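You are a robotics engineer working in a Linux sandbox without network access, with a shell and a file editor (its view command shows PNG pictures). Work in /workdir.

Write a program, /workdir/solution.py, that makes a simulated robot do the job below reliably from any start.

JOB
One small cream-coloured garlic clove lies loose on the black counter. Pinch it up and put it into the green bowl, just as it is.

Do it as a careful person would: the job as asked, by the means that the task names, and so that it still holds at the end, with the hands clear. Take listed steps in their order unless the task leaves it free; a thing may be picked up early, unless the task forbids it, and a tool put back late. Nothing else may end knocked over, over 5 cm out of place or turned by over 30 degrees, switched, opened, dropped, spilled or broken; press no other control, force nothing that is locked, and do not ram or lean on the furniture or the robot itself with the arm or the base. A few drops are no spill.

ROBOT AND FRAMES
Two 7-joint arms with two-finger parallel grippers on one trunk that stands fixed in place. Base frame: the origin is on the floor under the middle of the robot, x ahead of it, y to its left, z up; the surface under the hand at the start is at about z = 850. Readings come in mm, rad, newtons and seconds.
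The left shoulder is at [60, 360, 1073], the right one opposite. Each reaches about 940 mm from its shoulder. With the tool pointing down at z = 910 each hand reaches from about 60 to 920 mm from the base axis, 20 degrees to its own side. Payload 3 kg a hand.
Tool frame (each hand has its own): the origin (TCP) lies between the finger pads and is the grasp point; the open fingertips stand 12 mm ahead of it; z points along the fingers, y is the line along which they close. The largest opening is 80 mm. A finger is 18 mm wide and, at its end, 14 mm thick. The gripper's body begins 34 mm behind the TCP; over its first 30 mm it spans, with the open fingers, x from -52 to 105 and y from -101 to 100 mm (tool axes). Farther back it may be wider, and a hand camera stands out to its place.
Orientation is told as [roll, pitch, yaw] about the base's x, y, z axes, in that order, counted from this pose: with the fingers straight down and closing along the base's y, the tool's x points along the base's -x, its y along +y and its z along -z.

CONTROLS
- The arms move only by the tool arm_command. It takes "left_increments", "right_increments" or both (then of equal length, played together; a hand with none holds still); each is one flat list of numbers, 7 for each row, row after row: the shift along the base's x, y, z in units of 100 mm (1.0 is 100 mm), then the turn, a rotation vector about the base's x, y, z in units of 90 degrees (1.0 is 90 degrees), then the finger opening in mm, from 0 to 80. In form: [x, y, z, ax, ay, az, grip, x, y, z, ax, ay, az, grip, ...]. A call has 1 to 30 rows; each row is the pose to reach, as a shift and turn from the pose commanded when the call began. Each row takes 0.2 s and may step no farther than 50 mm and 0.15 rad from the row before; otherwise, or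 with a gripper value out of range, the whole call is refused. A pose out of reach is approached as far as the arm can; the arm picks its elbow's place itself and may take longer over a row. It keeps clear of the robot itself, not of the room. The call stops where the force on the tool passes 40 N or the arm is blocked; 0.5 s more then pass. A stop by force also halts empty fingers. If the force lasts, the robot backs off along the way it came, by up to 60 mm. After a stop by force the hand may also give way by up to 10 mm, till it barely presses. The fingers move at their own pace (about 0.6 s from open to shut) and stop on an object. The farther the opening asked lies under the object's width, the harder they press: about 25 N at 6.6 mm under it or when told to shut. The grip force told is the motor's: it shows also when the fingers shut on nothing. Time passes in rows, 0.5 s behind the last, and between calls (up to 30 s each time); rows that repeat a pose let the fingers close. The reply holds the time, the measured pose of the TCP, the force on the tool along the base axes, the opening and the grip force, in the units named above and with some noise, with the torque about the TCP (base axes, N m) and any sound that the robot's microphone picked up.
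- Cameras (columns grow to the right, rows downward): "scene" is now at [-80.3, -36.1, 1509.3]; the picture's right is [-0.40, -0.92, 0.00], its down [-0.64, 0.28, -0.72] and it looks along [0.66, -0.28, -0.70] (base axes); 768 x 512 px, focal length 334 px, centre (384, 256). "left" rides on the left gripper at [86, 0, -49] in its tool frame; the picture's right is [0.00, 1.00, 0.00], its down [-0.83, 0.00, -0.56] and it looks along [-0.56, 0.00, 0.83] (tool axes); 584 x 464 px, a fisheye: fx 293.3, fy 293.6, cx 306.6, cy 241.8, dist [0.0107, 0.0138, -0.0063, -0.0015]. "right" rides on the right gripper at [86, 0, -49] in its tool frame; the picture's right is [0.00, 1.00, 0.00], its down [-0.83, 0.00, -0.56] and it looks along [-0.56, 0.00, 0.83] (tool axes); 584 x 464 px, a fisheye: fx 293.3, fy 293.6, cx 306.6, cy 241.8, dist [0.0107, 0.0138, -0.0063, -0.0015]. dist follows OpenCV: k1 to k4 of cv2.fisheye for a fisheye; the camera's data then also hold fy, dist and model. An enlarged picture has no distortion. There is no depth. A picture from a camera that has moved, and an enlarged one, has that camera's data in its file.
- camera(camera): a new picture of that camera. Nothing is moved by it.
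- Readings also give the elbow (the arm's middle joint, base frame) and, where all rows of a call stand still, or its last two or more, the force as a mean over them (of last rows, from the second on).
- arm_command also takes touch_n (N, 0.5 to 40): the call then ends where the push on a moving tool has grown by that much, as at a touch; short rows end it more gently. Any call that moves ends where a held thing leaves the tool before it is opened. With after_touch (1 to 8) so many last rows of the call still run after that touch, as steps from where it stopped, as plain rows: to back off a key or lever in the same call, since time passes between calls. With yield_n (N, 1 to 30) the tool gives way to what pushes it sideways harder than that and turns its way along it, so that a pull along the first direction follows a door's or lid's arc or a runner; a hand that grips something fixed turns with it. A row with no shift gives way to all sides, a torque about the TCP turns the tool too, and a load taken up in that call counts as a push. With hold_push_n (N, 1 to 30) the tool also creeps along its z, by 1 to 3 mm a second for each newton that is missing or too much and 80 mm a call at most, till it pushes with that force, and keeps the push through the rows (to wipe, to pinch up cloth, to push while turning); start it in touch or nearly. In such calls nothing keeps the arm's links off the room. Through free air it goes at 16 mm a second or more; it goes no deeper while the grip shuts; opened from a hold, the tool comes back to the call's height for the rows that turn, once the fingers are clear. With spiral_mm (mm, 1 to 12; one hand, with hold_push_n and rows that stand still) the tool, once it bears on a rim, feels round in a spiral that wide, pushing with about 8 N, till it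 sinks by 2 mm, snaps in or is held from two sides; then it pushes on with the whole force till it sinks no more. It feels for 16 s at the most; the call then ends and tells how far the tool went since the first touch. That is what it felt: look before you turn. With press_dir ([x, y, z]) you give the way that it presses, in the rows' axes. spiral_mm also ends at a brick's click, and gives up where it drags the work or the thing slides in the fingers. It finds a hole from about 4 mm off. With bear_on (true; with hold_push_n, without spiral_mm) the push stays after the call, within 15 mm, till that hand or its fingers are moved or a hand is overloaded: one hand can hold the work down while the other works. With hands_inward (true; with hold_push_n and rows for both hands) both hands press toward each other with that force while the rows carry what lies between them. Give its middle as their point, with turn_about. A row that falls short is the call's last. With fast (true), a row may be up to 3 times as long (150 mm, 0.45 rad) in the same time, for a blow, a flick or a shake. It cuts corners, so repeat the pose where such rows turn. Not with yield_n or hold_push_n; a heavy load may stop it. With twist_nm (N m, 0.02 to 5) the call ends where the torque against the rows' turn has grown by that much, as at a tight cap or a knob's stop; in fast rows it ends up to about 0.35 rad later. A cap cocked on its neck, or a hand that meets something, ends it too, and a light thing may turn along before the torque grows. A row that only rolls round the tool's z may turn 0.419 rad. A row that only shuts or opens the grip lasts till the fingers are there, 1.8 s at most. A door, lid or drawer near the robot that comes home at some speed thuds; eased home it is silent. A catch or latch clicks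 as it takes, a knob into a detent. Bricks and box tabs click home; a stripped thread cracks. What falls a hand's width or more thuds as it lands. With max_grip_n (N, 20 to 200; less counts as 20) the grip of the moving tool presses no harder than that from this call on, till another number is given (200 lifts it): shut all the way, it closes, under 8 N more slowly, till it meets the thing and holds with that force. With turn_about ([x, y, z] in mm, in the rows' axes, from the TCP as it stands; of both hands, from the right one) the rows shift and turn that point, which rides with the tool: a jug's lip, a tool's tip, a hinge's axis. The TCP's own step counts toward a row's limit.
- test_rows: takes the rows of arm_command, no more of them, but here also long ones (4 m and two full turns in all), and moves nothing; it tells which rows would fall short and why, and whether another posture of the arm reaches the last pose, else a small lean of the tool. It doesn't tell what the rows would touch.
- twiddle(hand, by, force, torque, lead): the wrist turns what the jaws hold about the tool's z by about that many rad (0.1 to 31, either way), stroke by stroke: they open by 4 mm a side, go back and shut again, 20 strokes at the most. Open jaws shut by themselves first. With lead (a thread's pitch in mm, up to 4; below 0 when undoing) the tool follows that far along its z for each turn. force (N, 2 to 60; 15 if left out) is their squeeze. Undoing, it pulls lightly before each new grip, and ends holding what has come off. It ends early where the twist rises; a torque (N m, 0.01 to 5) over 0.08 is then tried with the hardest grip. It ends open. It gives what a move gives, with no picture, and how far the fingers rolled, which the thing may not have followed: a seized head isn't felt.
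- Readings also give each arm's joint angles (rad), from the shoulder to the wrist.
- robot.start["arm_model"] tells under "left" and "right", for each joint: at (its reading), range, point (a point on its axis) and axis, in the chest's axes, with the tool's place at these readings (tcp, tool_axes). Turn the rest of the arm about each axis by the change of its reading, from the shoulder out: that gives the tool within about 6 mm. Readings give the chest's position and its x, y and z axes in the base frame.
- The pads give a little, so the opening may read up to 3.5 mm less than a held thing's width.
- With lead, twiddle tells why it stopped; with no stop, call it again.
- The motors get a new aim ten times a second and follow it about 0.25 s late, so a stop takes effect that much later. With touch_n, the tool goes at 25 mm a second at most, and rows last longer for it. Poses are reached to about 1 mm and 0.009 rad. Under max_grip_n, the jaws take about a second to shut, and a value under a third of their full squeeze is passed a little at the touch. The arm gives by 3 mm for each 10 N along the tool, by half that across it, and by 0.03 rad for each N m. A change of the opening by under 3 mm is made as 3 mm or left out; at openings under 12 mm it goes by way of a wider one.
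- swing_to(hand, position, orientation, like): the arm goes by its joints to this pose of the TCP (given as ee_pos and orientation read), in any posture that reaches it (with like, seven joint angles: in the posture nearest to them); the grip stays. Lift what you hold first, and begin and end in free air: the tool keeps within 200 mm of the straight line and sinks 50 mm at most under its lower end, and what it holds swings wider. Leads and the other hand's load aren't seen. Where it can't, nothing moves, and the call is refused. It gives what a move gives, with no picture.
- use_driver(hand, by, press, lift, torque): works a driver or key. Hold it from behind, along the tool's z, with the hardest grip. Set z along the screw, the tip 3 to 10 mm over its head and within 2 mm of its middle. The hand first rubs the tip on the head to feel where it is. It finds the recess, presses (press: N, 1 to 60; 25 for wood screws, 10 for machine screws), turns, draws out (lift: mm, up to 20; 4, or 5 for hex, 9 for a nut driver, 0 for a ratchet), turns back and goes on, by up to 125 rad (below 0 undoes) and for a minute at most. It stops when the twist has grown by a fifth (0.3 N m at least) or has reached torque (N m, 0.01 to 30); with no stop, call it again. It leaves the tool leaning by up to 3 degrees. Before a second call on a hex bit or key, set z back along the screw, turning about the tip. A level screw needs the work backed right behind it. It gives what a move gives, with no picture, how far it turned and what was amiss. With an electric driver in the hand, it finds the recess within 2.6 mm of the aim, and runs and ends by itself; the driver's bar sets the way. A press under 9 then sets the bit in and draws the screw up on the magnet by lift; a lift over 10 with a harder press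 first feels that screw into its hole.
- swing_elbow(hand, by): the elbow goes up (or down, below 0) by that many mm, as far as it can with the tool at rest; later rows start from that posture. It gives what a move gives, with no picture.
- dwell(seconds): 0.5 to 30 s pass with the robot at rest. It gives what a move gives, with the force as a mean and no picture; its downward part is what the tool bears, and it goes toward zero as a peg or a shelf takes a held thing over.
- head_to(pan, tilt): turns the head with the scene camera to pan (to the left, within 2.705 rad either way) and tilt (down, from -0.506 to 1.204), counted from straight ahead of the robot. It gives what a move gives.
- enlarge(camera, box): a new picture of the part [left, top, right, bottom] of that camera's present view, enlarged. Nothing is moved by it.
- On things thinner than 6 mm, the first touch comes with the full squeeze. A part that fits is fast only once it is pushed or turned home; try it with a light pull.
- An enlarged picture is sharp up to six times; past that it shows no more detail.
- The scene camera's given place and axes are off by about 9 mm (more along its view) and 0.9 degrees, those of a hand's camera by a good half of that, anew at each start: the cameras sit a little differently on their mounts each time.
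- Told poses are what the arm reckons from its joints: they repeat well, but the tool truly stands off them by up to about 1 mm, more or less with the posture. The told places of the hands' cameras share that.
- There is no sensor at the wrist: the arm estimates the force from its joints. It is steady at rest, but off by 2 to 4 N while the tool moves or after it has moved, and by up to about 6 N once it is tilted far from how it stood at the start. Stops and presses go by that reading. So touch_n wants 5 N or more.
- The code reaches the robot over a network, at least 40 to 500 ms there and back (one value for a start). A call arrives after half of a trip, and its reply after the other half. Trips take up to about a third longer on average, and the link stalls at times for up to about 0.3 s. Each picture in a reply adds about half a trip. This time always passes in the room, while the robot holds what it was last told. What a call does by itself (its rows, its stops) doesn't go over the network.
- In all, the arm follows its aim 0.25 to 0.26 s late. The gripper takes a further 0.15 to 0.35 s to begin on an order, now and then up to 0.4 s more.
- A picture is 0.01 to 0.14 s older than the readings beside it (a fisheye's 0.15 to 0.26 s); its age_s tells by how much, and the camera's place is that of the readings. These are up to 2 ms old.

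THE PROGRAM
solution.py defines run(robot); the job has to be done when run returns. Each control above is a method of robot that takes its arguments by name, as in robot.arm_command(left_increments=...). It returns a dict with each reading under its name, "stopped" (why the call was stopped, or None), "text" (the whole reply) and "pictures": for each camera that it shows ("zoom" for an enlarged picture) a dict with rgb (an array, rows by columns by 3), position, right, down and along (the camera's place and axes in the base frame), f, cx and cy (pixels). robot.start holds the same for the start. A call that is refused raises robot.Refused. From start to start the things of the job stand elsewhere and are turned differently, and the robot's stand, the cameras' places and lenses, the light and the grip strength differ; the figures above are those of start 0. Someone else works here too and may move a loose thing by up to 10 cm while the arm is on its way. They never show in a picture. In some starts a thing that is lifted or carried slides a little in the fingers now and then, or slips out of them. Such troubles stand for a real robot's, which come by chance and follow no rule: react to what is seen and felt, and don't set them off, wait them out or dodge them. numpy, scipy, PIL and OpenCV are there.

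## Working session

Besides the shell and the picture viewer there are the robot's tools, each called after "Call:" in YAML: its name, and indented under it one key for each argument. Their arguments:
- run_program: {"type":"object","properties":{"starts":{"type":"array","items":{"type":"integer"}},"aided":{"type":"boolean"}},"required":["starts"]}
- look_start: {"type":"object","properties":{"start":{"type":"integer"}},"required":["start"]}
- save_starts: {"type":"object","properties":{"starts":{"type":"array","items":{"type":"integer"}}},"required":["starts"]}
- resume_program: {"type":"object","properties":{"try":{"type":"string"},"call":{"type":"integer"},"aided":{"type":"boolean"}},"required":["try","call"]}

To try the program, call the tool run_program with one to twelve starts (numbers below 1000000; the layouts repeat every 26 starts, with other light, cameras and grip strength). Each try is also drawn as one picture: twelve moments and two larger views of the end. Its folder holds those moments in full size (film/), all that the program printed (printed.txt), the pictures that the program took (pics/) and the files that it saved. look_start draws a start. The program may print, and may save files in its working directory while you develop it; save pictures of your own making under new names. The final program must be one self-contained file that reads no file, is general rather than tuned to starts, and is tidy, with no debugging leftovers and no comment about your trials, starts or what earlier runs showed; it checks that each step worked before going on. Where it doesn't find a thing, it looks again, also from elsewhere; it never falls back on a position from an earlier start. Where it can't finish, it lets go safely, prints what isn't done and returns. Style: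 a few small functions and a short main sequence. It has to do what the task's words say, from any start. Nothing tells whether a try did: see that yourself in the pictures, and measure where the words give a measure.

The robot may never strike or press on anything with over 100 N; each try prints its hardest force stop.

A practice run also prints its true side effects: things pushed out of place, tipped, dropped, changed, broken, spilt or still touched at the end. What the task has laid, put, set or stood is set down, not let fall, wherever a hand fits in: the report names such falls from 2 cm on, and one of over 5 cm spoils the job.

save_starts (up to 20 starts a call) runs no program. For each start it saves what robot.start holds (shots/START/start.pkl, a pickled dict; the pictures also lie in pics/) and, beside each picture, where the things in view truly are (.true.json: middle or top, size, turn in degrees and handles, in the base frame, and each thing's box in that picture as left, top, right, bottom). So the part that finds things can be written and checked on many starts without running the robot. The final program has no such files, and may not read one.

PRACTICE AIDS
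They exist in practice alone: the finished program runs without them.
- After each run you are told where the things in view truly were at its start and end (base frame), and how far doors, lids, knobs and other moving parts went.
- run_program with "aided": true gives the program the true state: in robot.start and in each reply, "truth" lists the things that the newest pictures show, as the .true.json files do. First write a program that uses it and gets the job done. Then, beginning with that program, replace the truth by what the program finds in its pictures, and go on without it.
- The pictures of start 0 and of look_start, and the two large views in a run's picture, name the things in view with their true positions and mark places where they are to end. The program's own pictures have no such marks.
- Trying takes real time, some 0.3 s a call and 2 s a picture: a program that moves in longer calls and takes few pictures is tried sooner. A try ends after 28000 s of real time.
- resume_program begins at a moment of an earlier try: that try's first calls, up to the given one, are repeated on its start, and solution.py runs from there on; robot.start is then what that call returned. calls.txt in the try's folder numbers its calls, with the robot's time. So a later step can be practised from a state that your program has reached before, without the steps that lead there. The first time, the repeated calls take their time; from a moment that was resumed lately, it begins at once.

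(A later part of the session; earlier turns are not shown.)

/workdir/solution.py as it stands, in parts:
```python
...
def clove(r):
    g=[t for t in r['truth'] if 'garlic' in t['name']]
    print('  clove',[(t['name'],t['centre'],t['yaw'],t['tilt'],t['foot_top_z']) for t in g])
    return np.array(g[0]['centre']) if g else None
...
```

View /workdir/g.png

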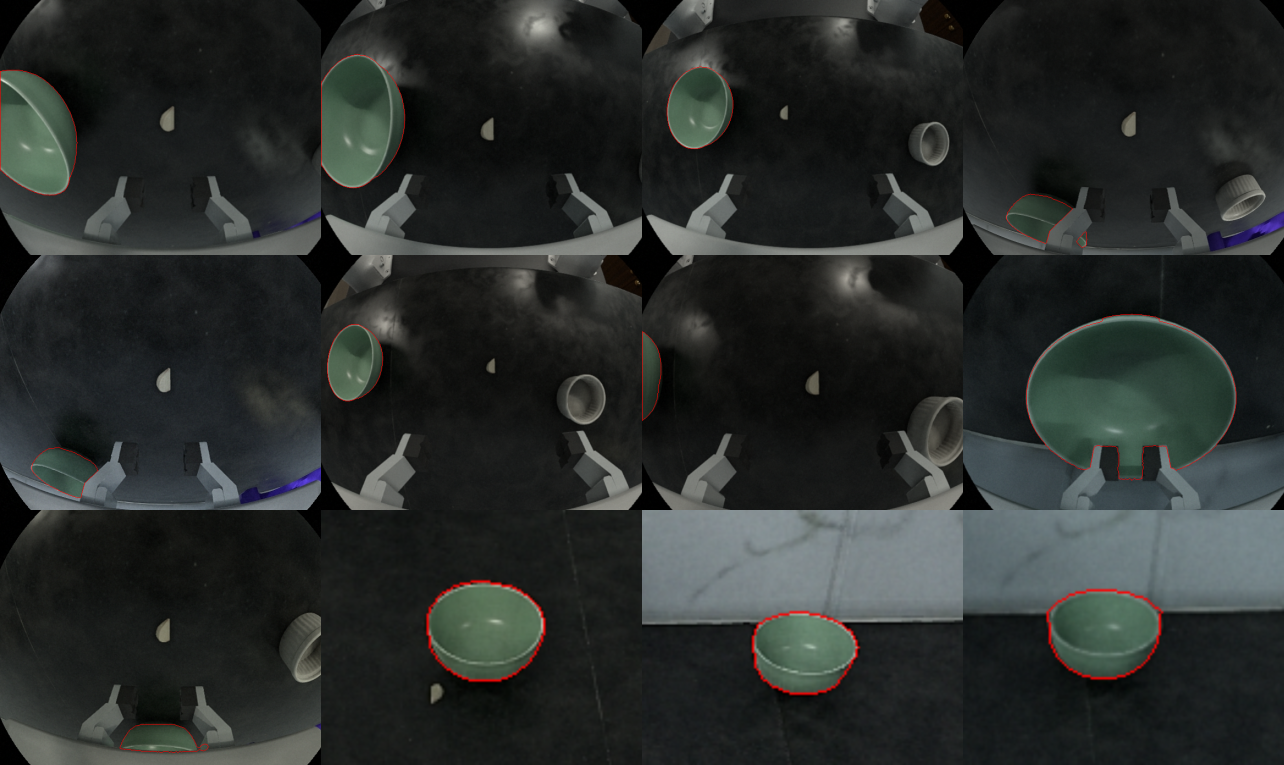

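```bash
cd /workdir; cat > main.py <<'E'
"""Pinch a loose garlic clove off the counter and set it down in the green bowl."""
from collections import namedtuple
from itertools import product

import cv2
import numpy as np
from scipy.optimize import least_squares
from scipy.spatial.transform import Rotation

# Lengths are in mm, angles in rad and forces in N.
COUNTER_Z = 850.0
WORK_AREA = np.array([[230.0, -600.0], [850.0, 600.0]])
UP = np.array([0.0, 0.0, 1.0])
SHOULDER = np.array([60.0, 360.0])
PARK = np.array([450.0, 450.0, 1200.0])
ATTEMPTS = 8

# The hand, in its tool frame.
TIP_AHEAD = 12.0
TIP_HALF_WIDTH = 9.0
BODY_BEHIND = 34.0
CAMERA_AT = np.array([86.0, 0.0, -49.0])
CAMERA_TILT = 0.59
METAL_TIP = np.array([[8.7, 9.0, 12.0], [8.7, 13.7, 12.0], [8.7, 13.7, -1.0], [8.7, 9.0, -1.0]])
FINGER_BOXES = [((-9, 0, -7), (9, 14, 12)), ((-11, 9, -34), (11, 27, -7))]
BODY_BOXES = [((-21, -101, -60), (21, 101, -34)), ((-30, -101, -115), (30, 101, -60)),
              ((-54, -16, -83), (-30, 16, -46)), ((72, -16, -90), (110, 16, -48)),
              ((30, -6, -100), (80, 6, -70))]
GRIP_STEP = 3.0

Bowl = namedtuple("Bowl", "xy radius height")
Clove = namedtuple("Clove", "xy footprint")
Pose = namedtuple("Pose", "position yaw lean")
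Grasp = namedtuple("Grasp", "above down opening")


# ---------------------------------------------------------------- camera geometry

def camera_axes(pic):
    return np.array([pic["right"], pic["down"], pic["along"]])


def bend(pic, angle):
    """How far from the picture's centre, in focal lengths, a ray that far off the axis shows."""
    if pic.get("model") != "fisheye":
        return np.tan(np.minimum(angle, 1.5))
    return angle * np.polyval([*pic["dist"][::-1], 1.0], angle ** 2)


def project(pic, points):
    """The pixels at which points of the base frame show."""
    local = (points - pic["position"]) @ camera_axes(pic).T
    off = np.hypot(local[..., 0], local[..., 1]) + 1e-9
    flat = local[..., :2] * (bend(pic, np.arctan2(off, local[..., 2])) / off)[..., None]
    return flat * [pic["f"], pic.get("fy", pic["f"])] + [pic["cx"], pic["cy"]]


def rays(pic, pixels):
    """The unit vectors of the base frame along which these pixels look."""
    flat = (pixels - np.array([pic["cx"], pic["cy"]])) / [pic["f"], pic.get("fy", pic["f"])]
    off = np.linalg.norm(flat, axis=-1, keepdims=True) + 1e-9
    angles = np.linspace(0.0, 1.5, 1500)
    angle = np.interp(off, bend(pic, angles), angles)
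    return np.concatenate([flat / off * np.sin(angle), np.cos(angle)], axis=-1) @ camera_axes(pic)


def top_view(pic, low, high, height, grain=1.0):
    """The picture laid flat at a height over the counter: the colour and the x, y of each cell."""
    xy = np.moveaxis(np.mgrid[low[0]:high[0]:grain, low[1]:high[1]:grain], 0, -1)
    pixels = project(pic, np.insert(xy, 2, COUNTER_Z + height, axis=-1)).astype(np.float32)
    return cv2.remap(pic["rgb"], pixels, None, cv2.INTER_LINEAR), xy


# ---------------------------------------------------------------- finding things

def disc(width):
    return cv2.getStructuringElement(cv2.MORPH_ELLIPSE, (int(width) | 1,) * 2)


def green_mask(rgb):
    """The bowl's pixels, with its paler rim and without its dim glow on the counter."""
    smooth = cv2.GaussianBlur(rgb.astype(np.float32), (0, 0), 1.0)
    red, green, blue = np.moveaxis(np.log(smooth + 12.0), -1, 0)
    tint = np.minimum(green - (red + blue) / 2, green - red + 0.05)
    glaze = ((tint > 0.135) & (smooth[..., 1] > 30)).astype(np.uint8)
    glaze = cv2.morphologyEx(glaze, cv2.MORPH_OPEN, disc(3))
    rim = (tint > 0.075) & (smooth[..., 1] > 55) & (cv2.dilate(glaze, disc(9)) > 0)
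    return cv2.morphologyEx(glaze | rim, cv2.MORPH_CLOSE, disc(5))


def outside_wall(bowl, points):
    """How far sideways points lie outside the bowl's rounded wall."""
    share = np.clip((points[..., 2] - COUNTER_Z) / bowl.height, 0.0, 1.0)
    wall = bowl.radius * (1.0 - 0.45 * (1.0 - share) ** 2.3)
    return np.linalg.norm(points[..., :2] - bowl.xy, axis=-1) - wall


def find_bowl(pic):
    """A round bowl, nearly as high as its radius, fitted to the largest green outline, or None."""
    outlines, _ = cv2.findContours(green_mask(pic["rgb"]), cv2.RETR_EXTERNAL, cv2.CHAIN_APPROX_NONE)
    outline = max(outlines, key=cv2.contourArea, default=None)
    if outline is None or cv2.contourArea(outline) < 400:
        return None
    sight = rays(pic, cv2.convexHull(outline)[:, 0].astype(float))
    sight = sight[sight[:, 2] < -0.05]
    if len(sight) < 10:
        return None

    def crossings(top):
        drop = COUNTER_Z + np.linspace(0.0, top, 18)[:, None] - pic["position"][2]
        return pic["position"] + (drop / sight[:, 2])[..., None] * sight

    def shaped(params):
        return Bowl(params[:2], params[2], 0.9 * params[2])

    def misses(params):
        return outside_wall(shaped(params), crossings(shaped(params).height)).min(axis=0)

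    middle, radius = cv2.minEnclosingCircle(crossings(60.0)[-1, :, :2].astype(np.float32))
    params = np.array([*middle, np.clip(radius, 50.0, 100.0)])
    for scale in (6.0, 1.5):
        params = least_squares(misses, params, loss="cauchy", f_scale=scale).x
    fits = 45 < params[2] < 110 and np.median(np.abs(misses(params))) < 3.0
    return shaped(params) if fits else None


def find_cloves(pic, low, high, grain=1.0):
    """The pale, clove-sized spots with dark counter round them, the most clove-like first."""
    rgb, xy = top_view(pic, low, high, 3.0, grain)
    grey = cv2.GaussianBlur(rgb.mean(axis=2).astype(np.float32), (0, 0), 0.8)
    grey[cv2.dilate(green_mask(rgb), disc(3 / grain)) > 0] = np.percentile(grey, 25)
    window = np.ones((int(41 / grain),) * 2, np.uint8)
    relief = cv2.morphologyEx(grey, cv2.MORPH_TOPHAT, window)
    pale = (relief > 20) & (relief > 0.33 * cv2.dilate(relief, window))
    _, labels, stats, _ = cv2.connectedComponentsWithStats(pale.astype(np.uint8))
    areas = stats[:, cv2.CC_STAT_AREA] * grain ** 2
    found = []
    for label in np.flatnonzero((areas > 120) & (areas < 750)):
        spot = labels == label
        apart = cv2.distanceTransform((~spot).astype(np.uint8), cv2.DIST_L2, 3) * grain
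        contrast = np.median(grey[spot]) / (np.percentile(grey[(apart > 3) & (apart < 8)], 92) + 5)
        width, length = sorted(cv2.minAreaRect(xy[spot].astype(np.float32))[1])
        colour = rgb[spot].mean(axis=0)
        if width > 8 and 17 < length < 46 and contrast > 1.4 and np.ptp(colour) < 0.35 * colour.max():
            oddness = abs(np.log(areas[label] / 320)) + 1 / contrast
            found.append((oddness, Clove(xy[spot].mean(axis=0), xy[spot])))
    return [clove for _, clove in sorted(found, key=lambda entry: entry[0])]


def find_clove_near(pic, xy, reach, grain=1.0):
    cloves = find_cloves(pic, xy - reach - 25, xy + reach + 25, grain)
    return next((clove for clove in cloves if np.linalg.norm(clove.xy - xy) < reach), None)


def match_fingertip(pic, corners):
    """How well a finger's metal tip is found near where it should show, and the ray to its end."""
    grey = np.where(green_mask(pic["rgb"]), 25, pic["rgb"].mean(axis=2)).astype(np.float32)
    pixels = project(pic, corners)
    left, top = np.floor(pixels.min(axis=0)).astype(int) - 8
    right, bottom = np.ceil(pixels.max(axis=0)).astype(int) + [8, -4]
    model = np.zeros((bottom - top, right - left), np.float32)
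    cv2.fillConvexPoly(model, np.round((pixels - [left, top]) * 16).astype(np.int32), 1.0, shift=4)
    slack = 40
    area = grey[top - slack:bottom + slack, left - slack:right + slack]
    _, score, _, best = cv2.minMaxLoc(cv2.matchTemplate(area, model, cv2.TM_CCOEFF_NORMED))
    return score, rays(pic, pixels[:2].mean(axis=0) + best - slack)


# ---------------------------------------------------------------- the hand

def tool_axes(yaw, lean):
    """Fingers down, leant about their closing line (over 0: the camera rises), then turned."""
    return Rotation.from_euler("ZY", [yaw, lean]).as_matrix() @ np.diag([-1.0, 1.0, -1.0])


def between(start, end, share):
    return Pose(*(a + share * (b - a) for a, b in zip(start, end)))


class Hand:
    """One arm with its commanded pose, its gripper and its camera."""

    def __init__(self, robot, side):
        self.robot, self.side, self.reply = robot, side, robot.start
        self.mirror = np.array([1.0, 1.0 if side == "left" else -1.0, 1.0])
        self.opening = 80.0
        self.tips_seen = {}
        self.adopt_measured_pose()

    def read(self, name):
        return np.array(self.reply[f"{self.side}_{name}"], dtype=float)

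    def measured_axes(self):
        return Rotation.from_euler("xyz", self.read("orientation")).as_matrix() @ tool_axes(0, 0)

    def adopt_measured_pose(self):
        _, lean, yaw = self.read("orientation")
        self.pose, self.axes = Pose(self.read("ee_pos"), yaw, lean), self.measured_axes()

    def rows(self, poses):
        rows = []
        for pose in poses:
            turn = Rotation.from_matrix(tool_axes(pose.yaw, pose.lean) @ self.axes.T).as_rotvec()
            rows += [*(pose.position - self.pose.position) / 100, *turn / (np.pi / 2), self.opening]
        return {f"{self.side}_increments": [float(value) for value in rows]}

    def reaches(self, *poses):
        way = [between(self.pose, poses[0], share) for share in (0.25, 0.5, 0.75)]
        return "fall short" not in self.robot.test_rows(**self.rows([*way, *poses]))["text"]

    def move(self, pose, step=40.0, **options):
        """Go straight to a pose, by `step` a row. Tells whether the hand got there."""
        turn = abs(pose.yaw - self.pose.yaw) + abs(pose.lean - self.pose.lean)
        count = int(max(np.linalg.norm(pose.position - self.pose.position) / step, turn / 0.13)) + 1
        if count > 22:
            return self.move(between(self.pose, pose, 0.5), step, **options) and self.move(pose, step, **options)
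        way = [between(self.pose, pose, (row + 1) / count) for row in range(count)]
        self.reply = self.robot.arm_command(**self.rows(way), **options)
        self.pose, self.axes = pose, tool_axes(pose.yaw, pose.lean)
        if self.reply["stopped"]:
            self.adopt_measured_pose()
        return not self.reply["stopped"] and np.linalg.norm(self.read("ee_pos") - pose.position) < 6

    def rise(self, by, **options):
        return self.move(self.pose._replace(position=self.pose.position + by * UP), **options)

    def grip(self, opening):
        self.opening = float(np.clip(opening, 0.0, 80.0))
        row = {f"{self.side}_increments": [0.0] * 6 + [self.opening]}
        self.reply = self.robot.arm_command(**row, max_grip_n=20)
        if self.reply["stopped"]:
            self.adopt_measured_pose()

    def squeeze(self):
        """How far something between the pads keeps them from the opening asked."""
        return self.read("finger_gap") - self.opening

    def look(self):
        """A picture of the hand's camera. Open fingertips in it tell where the camera truly sits."""
        pic = self.robot.camera(camera=self.side)["pictures"][self.side]
        position, axes = self.read("ee_pos"), self.measured_axes()
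        for finger in (-1, 1) if self.opening > 60 else ():
            corners = (METAL_TIP + [0, self.read("finger_gap") / 2, 0]) * [1, finger, 1]
            score, ray = match_fingertip(pic, position + corners @ axes.T)
            if score > self.tips_seen.get(finger, [0.88])[0]:
                from_camera = corners[:2].mean(axis=0) + (position - pic["position"]) @ axes
                self.tips_seen[finger] = (score, from_camera, ray @ axes)
        return self.corrected(pic)

    def zoom(self, pic, xy):
        """An enlarged picture of the counter round a place in `pic`."""
        middle = project(pic, np.append(xy, COUNTER_Z))
        middle = np.clip(middle, 60, np.array(pic["rgb"].shape[1::-1]) - 60)
        box = [int(value) for value in (*(middle - 60), *(middle + 60))]
        return self.corrected(self.robot.enlarge(camera=self.side, box=box)["pictures"]["zoom"])

    def corrected(self, pic):
        """The picture with its camera shifted so that the rays to the fingertips meet them."""
        weight, pull = 0.002 * np.eye(3), np.zeros(3)
        for _, from_camera, ray in self.tips_seen.values():
            across = np.eye(3) - np.outer(ray, ray)
            weight, pull = weight + across, pull + across @ from_camera
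        return dict(pic, position=pic["position"] + self.measured_axes() @ np.linalg.solve(weight, pull))

    def look_down_at(self, xy, height, yaw=0.0):
        """A picture of a place from straight above, or from nearer the robot if that is too far."""
        for lean in (CAMERA_TILT, CAMERA_TILT / 2, 0.0):
            camera = np.append(xy, COUNTER_Z) - height * tool_axes(yaw, lean - CAMERA_TILT)[:, 2]
            pose = Pose(camera - tool_axes(yaw, lean) @ CAMERA_AT, yaw, lean)
            pose.position[2] = max(pose.position[2], COUNTER_Z + 110)
            if self.reaches(pose):
                break
        self.move(pose)
        return self.look()

    def park(self):
        self.move(Pose(PARK * self.mirror, 0.0, 0.0))


# ---------------------------------------------------------------- planning the pinch

def box_points(boxes):
    grids = [np.meshgrid(*(np.linspace(a, b, int((b - a) / 8) + 2) for a, b in zip(*box))) for box in boxes]
    return np.concatenate([np.stack(grid, axis=-1).reshape(-1, 3) for grid in grids])


def clearance(grasp, bowl):
    """The least room between the bowl and the hand on its way down to a grasp."""
    finger = box_points(FINGER_BOXES) + [0, grasp.opening / 2, 0]
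    points = np.concatenate([finger, finger * [1, -1, 1], box_points(BODY_BOXES)])
    points = points @ tool_axes(grasp.down.yaw, grasp.down.lean).T
    way = points + np.linspace(grasp.down.position, grasp.above.position, 9)[:, None]
    return np.maximum(outside_wall(bowl, way), way[..., 2] - COUNTER_Z - bowl.height).min()


def heading(yaw):
    """The level directions of the hand: ahead, and along the closing line."""
    return np.array([[np.cos(yaw), np.sin(yaw)], [-np.sin(yaw), np.cos(yaw)]])


def make_grasp(clove, yaw, lean, aside, bowl):
    """Fingertips on the counter across the clove's longest chord, their middle `aside` of it."""
    ahead, across = (clove.footprint @ heading(yaw).T).T
    chords, edges = np.histogram(ahead, bins=np.arange(ahead.min(), ahead.max() + 1.5, 1.5))
    widest = edges[:-1][chords > 0.9 * chords.max()].mean() + 0.75
    middle = np.array([widest, (across.min() + across.max()) / 2 + aside]) @ heading(yaw)
    axes = tool_axes(yaw, lean)
    lowest_edge = axes @ [-TIP_HALF_WIDTH * np.clip(lean / 0.15, -1, 1), 0, TIP_AHEAD]
    down = np.append(middle, COUNTER_Z) - lowest_edge
    above = down - axes[:, 2] * (bowl.height + 20) / np.cos(lean)
    steps = np.ceil((14 + 2 * abs(aside)) / GRIP_STEP)
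    return Grasp(Pose(above, yaw, lean), Pose(down, yaw, lean), np.ptp(across) - 4 + steps * GRIP_STEP)


def narrowest_yaw(clove):
    """The hand's yaw at which it closes across the clove's least width."""
    yaws = np.radians(np.arange(-90.0, 90.0))
    return min(yaws, key=lambda yaw: np.ptp(clove.footprint @ heading(yaw)[1]))


# ---------------------------------------------------------------- the steps of the job

def close_gently(hand):
    """Close in small steps till the clove is held. Gives up if a finger climbs its sloping side."""
    level = hand.read("ee_pos")[2]
    while hand.opening > 5 + GRIP_STEP:
        hand.grip(hand.opening - GRIP_STEP)
        if hand.reply["stopped"] or hand.read("ee_pos")[2] > level + 0.9:
            return False
        if hand.squeeze() > 2.8:
            return True
    return False
E
cat > exp5.py <<'E'

def truth(hand):
    r=hand.robot.camera(camera=hand.side)
    return [(t['name'][7],t['centre'],t['yaw'],t['tilt']) for t in r.get('truth',[]) if 'garlic' in t['name']]
def run(robot):
    L,H=Hand(robot,'left'),Hand(robot,'right')
    L.park()
    home=np.array([467.,78.]); xy=np.array([467.,28.]); bowl=Bowl(np.array([548,-236.]),76,68)
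    for dyaw,lean,aside in TRIALS:
        H.grip(80)
        pic=H.look_down_at(xy,200)
        c=find_clove_near(pic,xy,80); c=find_clove_near(H.zoom(pic,c.xy),c.xy,10,0.25); xy=c.xy
        y0=narrowest_yaw(c)
        yaw=(y0+np.radians(dyaw)+np.pi/2+.1)%np.pi-np.pi/2-.1
        g=make_grasp(c,yaw,np.radians(lean),aside,bowl)
        H.opening=g.opening
        H.move(g.above); H.move(g.down._replace(position=g.down.position+20*UP),step=20); H.move(g.down._replace(position=g.down.position+4*UP),step=5,touch_n=7)
        H.rise(-10,step=1.5,touch_n=5); z0=H.read('ee_pos')[2]; o=H.read('orientation')[0]
        ok=close_gently(H)
        s=f"dyaw {dyaw} lean {lean} aside {aside} y0 {np.degrees(y0):.0f} op {g.opening:.1f} dz {z0-g.down.position[2]:.1f} roll {o} ok {ok} ask {H.opening:.1f} gap {H.read('finger_gap')} gf {H.read('gripper_force')} up {H.read('ee_pos')[2]-z0:.1f} F {H.read('ft_force')[2]}"
        if ok:
            p0=H.pose; H.rise(25,step=7); H.move(H.pose._replace(position=H.pose.position+[0,60,0])); H.move(H.pose._replace(position=H.pose.position-[0,60,0]))
            s+=f" after {H.read('finger_gap')} {H.read('gripper_force')}"
            t=truth(H); s+=f' {[x[2:] for x in t]}'
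            if H.squeeze()>1.5:
                ny=p0.yaw-np.radians(t[0][2]+90) if t else p0.yaw
                if abs(ny)>1.7: ny=p0.yaw
                pos=np.r_[home+ (p0.position[:2]-xy)@heading(ny-p0.yaw),p0.position[2]+8]
                H.move(Pose(pos,ny,p0.lean),step=10); H.rise(-14,step=2,touch_n=5); H.rise(1); xy=home
        H.grip(H.read('finger_gap')+10); H.rise(80)
        print(s)
    print(truth(H))
E
(cat main.py exp5.py; echo "TRIALS=[(0,0,0),(0,-25,0),(20,0,0),(-20,0,0),(45,0,0),(-45,0,0),(70,0,0),(-70,0,0),(90,0,0),(0,0,27),(0,0,-27),(-20,-25,0),(20,-25,0),(-45,-20,0),(45,-20,0),(-70,-20,0),(70,-20,0),(90,-20,0)]") > solution.py
```

```text
(no output)
```

Call:
run_program:
  starts: [0]
  aided: true

```text
start 0: the program crashed; ended at 349 s after 256 calls; force stops 0; side effects: none; picture: runs/009_start0/film.png
truly, at the start (base frame, mm): bowl middle [548.0, -236.0, 884.0], turned 47.0 degrees; garlic husk middle [467.0, 28.0, 856.0], turned -90.0 degrees; garlic husk middle [467.0, 27.0, 853.0], turned -90.0 degrees; ramekin middle [687.0, 230.0, 873.0], turned -90.0 degrees
truly, at the end (base frame, mm): bowl middle [548.0, -236.0, 884.0], turned 47.0 degrees; garlic husk middle [469.0, 103.0, 856.0], turned -88.0 degrees; garlic husk middle [469.0, 102.0, 853.0], turned -88.0 degrees; ramekin middle [687.0, 230.0, 873.0], turned -90.0 degrees
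dyaw 0 lean 0 aside 0 y0 0 op 26.0 dz 0.5 roll 0.0 ok True ask 11.0 gap 15.4 gf 15.6 up 0.2 F 0.8 after 15.4 15.7 [(-90.0, 90), (-89.0, 90)]
dyaw 0 lean -25 aside 0 y0 0 op 26.0 dz 0.5 roll 0.002 ok True ask 11.0 gap 15.4 gf 14.7 up 0.1 F -0.9 after 15.4 14.8 [(-90.0, 90), (-89.0, 90)]
dyaw 20 lean 0 aside 0 y0 1 op 31.5 dz 0.4 roll 0.001 ok True ask 10.5 gap 15.7 gf 16.0 up 0.0 F 1.0 after 15.7 15.7 [(-69.0, 90), (-68.0, 90)]
dyaw -20 lean 0 aside 0 y0 0 op 28.9 dz 0.5 roll 0.0 ok True ask 13.9 gap 16.8 gf 9.8 up 0.1 F -0.4 after 16.8 10.2 [(-100.0, 90), (-98.0, 90)]
dyaw 45 lean 0 aside 0 y0 0 op 36.3 dz 0.4 roll 0.0 ok True ask 21.3 gap 25.8 gf 15.1 up 0.0 F -0.1 after 25.8 14.5 [(-88.0, 90), (-88.0, 90)]
dyaw -45 lean 0 aside 0 y0 0 op 32.0 dz 0.7 roll -0.005 ok True ask 17.0 gap 20.7 gf 14.4 up 0.1 F -1.1 after 20.7 14.8 [(-93.0, 91), (-93.0, 92)]
dyaw 70 lean 0 aside 0 y0 0 op 38.3 dz 0.5 roll 0.002 ok True ask 23.3 gap 27.4 gf 14.2 up 0.3 F 0.3 after 27.4 14.7 [(-91.0, 90), (-91.0, 89)]
dyaw -70 lean 0 aside 0 y0 0 op 36.4 dz 0.4 roll 0.0 ok True ask 21.4 gap 26.0 gf 14.7 up 0.0 F 1.2 after 26.0 14.9 [(-90.0, 90), (-91.0, 90)]
dyaw 90 lean 0 aside 0 y0 -1 op 37.8 dz 0.6 roll 0.002 ok True ask 22.8 gap 27.2 gf 15.1 up 0.2 F -0.3 after 27.2 15.0 [(-91.0, 90), (-91.0, 90)]
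dyaw 0 lean 0 aside 27 y0 0 op 80.0 dz 0.5 roll -0.002 ok True ask 14.0 gap 17.1 gf 10.0 up 0.0 F 0.6 after 17.1 9.3 [(-79.0, 90), (-77.0, 90)]
Traceback (most recent call last):
  File "solution.py", line 349, in run
    H.move(g.above); H.move(g.down._replace(position=g.down.position+20*UP),step=20); H.move(g.down._replace(position=g.down.position+4*UP),step=5,touch_n=7)
    ~~~~~~^^^^^^^^^
  File "solution.py", line 218, in move
    self.reply = self.robot.arm_command(**self.rows(way), **options)
                 ~~~~~~~~~~~~~~~~~~~~~~^^^^^^^^^^^^^^^^^^^^^^^^^^^^^
Refused: 80.16914152216718 is not a number from 0 to 80
```

```bash
cd /workdir; (cat main.py exp5.py; echo "TRIALS=[(0,0,-25),(-20,-25,0),(20,-25,0),(-45,-20,0),(45,-20,0),(-70,-20,0),(70,-20,0),(90,-20,0),(-30,-15,0),(30,-15,0),(-55,-25,0),(55,-25,0),(-80,25,0),(80,25,0),(-35,25,0),(35,25,0),(0,-20,15),(0,-20,-15)]") > solution.py
```

```text
(no output)
```

Call:
run_program:
  starts: [0]
  aided: true

```text
start 0: the program ran to its end; ended at 657 s after 461 calls; force stops 0; side effects: none; picture: runs/010_start0/film.png
truly, at the start (base frame, mm): bowl middle [548.0, -236.0, 884.0], turned 47.0 degrees; garlic husk middle [467.0, 28.0, 856.0], turned -90.0 degrees; garlic husk middle [467.0, 27.0, 853.0], turned -90.0 degrees; ramekin middle [687.0, 230.0, 873.0], turned -90.0 degrees
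truly, at the end (base frame, mm): bowl middle [548.0, -236.0, 884.0], turned 47.0 degrees; garlic husk middle [467.0, 62.0, 856.0], turned -90.0 degrees; garlic husk middle [467.0, 61.0, 853.0], turned -90.0 degrees; ramekin middle [687.0, 230.0, 873.0], turned -90.0 degrees
29.0 dz 0.5 roll -0.002 ok True ask 14.0 gap 17.4 gf 12.7 up 0.0 F -0.5 after 17.4 12.0 [(-90.0, 92), (-87.0, 92)]
dyaw 20 lean -25 aside 0 y0 0 op 31.4 dz 0.2 roll 0.0 ok True ask 13.4 gap 16.8 gf 7.9 up 0.1 F 0.1 after 16.8 7.4 [(-88.0, 90), (-89.0, 90)]
dyaw -45 lean -20 aside 0 y0 -1 op 32.0 dz 0.5 roll -0.004 ok True ask 14.0 gap 18.5 gf 14.3 up -0.1 F 0.8 after 18.5 15.1 [(-101.0, 90), (-99.0, 90)]
dyaw 45 lean -20 aside 0 y0 1 op 36.2 dz 0.3 roll 0.0 ok True ask 12.2 gap 15.7 gf 7.3 up 0.0 F -1.3 after 15.7 7.6 [(-63.0, 89), (-63.0, 89)]
dyaw -70 lean -20 aside 0 y0 0 op 36.4 dz 0.4 roll -0.004 ok True ask 18.4 gap 22.4 gf 14.6 up 0.1 F -1.3 after 22.4 15.0 [(-91.0, 91), (-91.0, 91)]
dyaw 70 lean -20 aside 0 y0 -2 op 38.2 dz 0.3 roll 0.0 ok True ask 23.2 gap 27.4 gf 15.3 up -0.1 F 0.6 after 27.4 14.9 [(-91.0, 90), (-91.0, 90)]
dyaw 90 lean -20 aside 0 y0 0 op 37.5 dz 0.4 roll 0.0 ok True ask 13.5 gap 19.0 gf 19.9 up 0.1 F 0.1 after 19.0 19.9 [(-114.0, 90), (-114.0, 90)]
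dyaw -30 lean -15 aside 0 y0 0 op 30.2 dz 0.6 roll -0.003 ok True ask 15.2 gap 18.2 gf 6.8 up 0.1 F -0.3 after 18.2 7.2 [(-94.0, 90), (-92.0, 90)]
dyaw 30 lean -15 aside 0 y0 0 op 33.8 dz 0.5 roll 0.0 ok True ask 12.8 gap 17.4 gf 10.1 up 0.0 F 0.7 after 17.4 9.9 [(-85.0, 89), (-86.0, 89)]
dyaw -55 lean -25 aside 0 y0 -1 op 33.7 dz 0.4 roll 0.002 ok True ask 15.7 gap 21.3 gf 19.6 up 0.0 F -1.2 after 21.3 19.4 [(-91.0, 89), (-91.0, 90)]
dyaw 55 lean -25 aside 0 y0 0 op 37.4 dz 0.4 roll 0.002 ok True ask 22.4 gap 26.9 gf 14.8 up 0.0 F -0.4 after 26.9 15.1 [(-89.0, 90), (-89.0, 90)]
dyaw -80 lean 25 aside 0 y0 -1 op 37.4 dz 0.4 roll -0.005 ok True ask 22.4 gap 27.2 gf 15.2 up 0.2 F -0.1 after 27.2 15.0 [(-90.0, 90), (-90.0, 90)]
dyaw 80 lean 25 aside 0 y0 0 op 38.1 dz 0.2 roll 0.004 ok True ask 23.1 gap 27.4 gf 15.0 up 0.0 F -0.5 after 27.4 15.2 [(-89.0, 90), (-89.0, 90)]
dyaw -35 lean 25 aside 0 y0 -1 op 31.1 dz 0.3 roll 0.002 ok True ask 10.1 gap 15.1 gf 12.5 up 0.2 F 0.2 after 15.1 12.7 [(-109.0, 90), (-110.0, 90)]
dyaw 35 lean 25 aside 0 y0 0 op 34.9 dz 0.4 roll 0.002 ok False ask 16.9 gap 17.1 gf 0.9 up 1.5 F 4.0
dyaw 0 lean -20 aside 15 y0 9 op 56.1 dz 0.7 roll -0.007 ok True ask 11.1 gap 15.4 gf 10.1 up 0.3 F 1.6 after 15.4 10.0 [(-71.0, 90), (-70.0, 90)]
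dyaw 0 lean -20 aside -15 y0 0 op 56.0 dz 0.5 roll -0.005 ok True ask 11.0 gap 14.3 gf 7.9 up 0.0 F 1.5 after 14.3 8.0 [(-105.0, 90), (-104.0, 90)]
[('h', [467.0, 62.0, 856.0], -90.0, 90), ('h', [467.0, 61.0, 853.0], -90.0, 90)]
```

```bash
cd /workdir; ls; ls runs | tail -3; head -2 runs/010_start0/printed.txt; grep -c "ok True" runs/010_start0/printed.txt; grep -c "ok False" runs/010_start0/printed.txt; grep -n "^def \|^class \|^# ---" main.py
```

```text
exp3.py
exp4.py
exp5.py
g.png
grid.py
handfig.py
lib0.py
m1.png
m2.png
main.py
mont.py
pics
runs
shots
solution.py
start0
summ.py
t1.py
t2.py
t3.py
vision.py
008_start9
009_start0
010_start0
dyaw 0 lean 0 aside -25 y0 0 op 77.0 dz 0.3 roll 0.0 ok True ask 11.0 gap 15.7 gf 15.6 up 0.1 F 0.9 after 15.7 15.5 [(-90.0, 90), (-88.0, 90)]
dyaw -20 lean -25 aside 0 y0 1 op 29.0 dz 0.5 roll -0.002 ok True ask 14.0 gap 17.4 gf 12.7 up 0.0 F -0.5 after 17.4 12.0 [(-90.0, 92), (-87.0, 92)]
17
1
37:# ---------------------------------------------------------------- camera geometry
39:def camera_axes(pic):
43:def bend(pic, angle):
50:def project(pic, points):
58:def rays(pic, pixels):
67:def top_view(pic, low, high, height, grain=1.0):
74:# ---------------------------------------------------------------- finding things
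76:def disc(width):
80:def green_mask(rgb):
91:def outside_wall(bowl, points):
98:def find_bowl(pic):
127:def find_cloves(pic, low, high, grain=1.0):
150:def find_clove_near(pic, xy, reach, grain=1.0):
155:def match_fingertip(pic, corners):
169:# ---------------------------------------------------------------- the hand
171:def tool_axes(yaw, lean):
176:def between(start, end, share):
180:class Hand:
280:# ---------------------------------------------------------------- planning the pinch
282:def box_points(boxes):
287:def clearance(grasp, bowl):
296:def heading(yaw):
301:def make_grasp(clove, yaw, lean, aside, bowl):
315:def narrowest_yaw(clove):
321:# ---------------------------------------------------------------- the steps of the job
323:def close_gently(hand):
```

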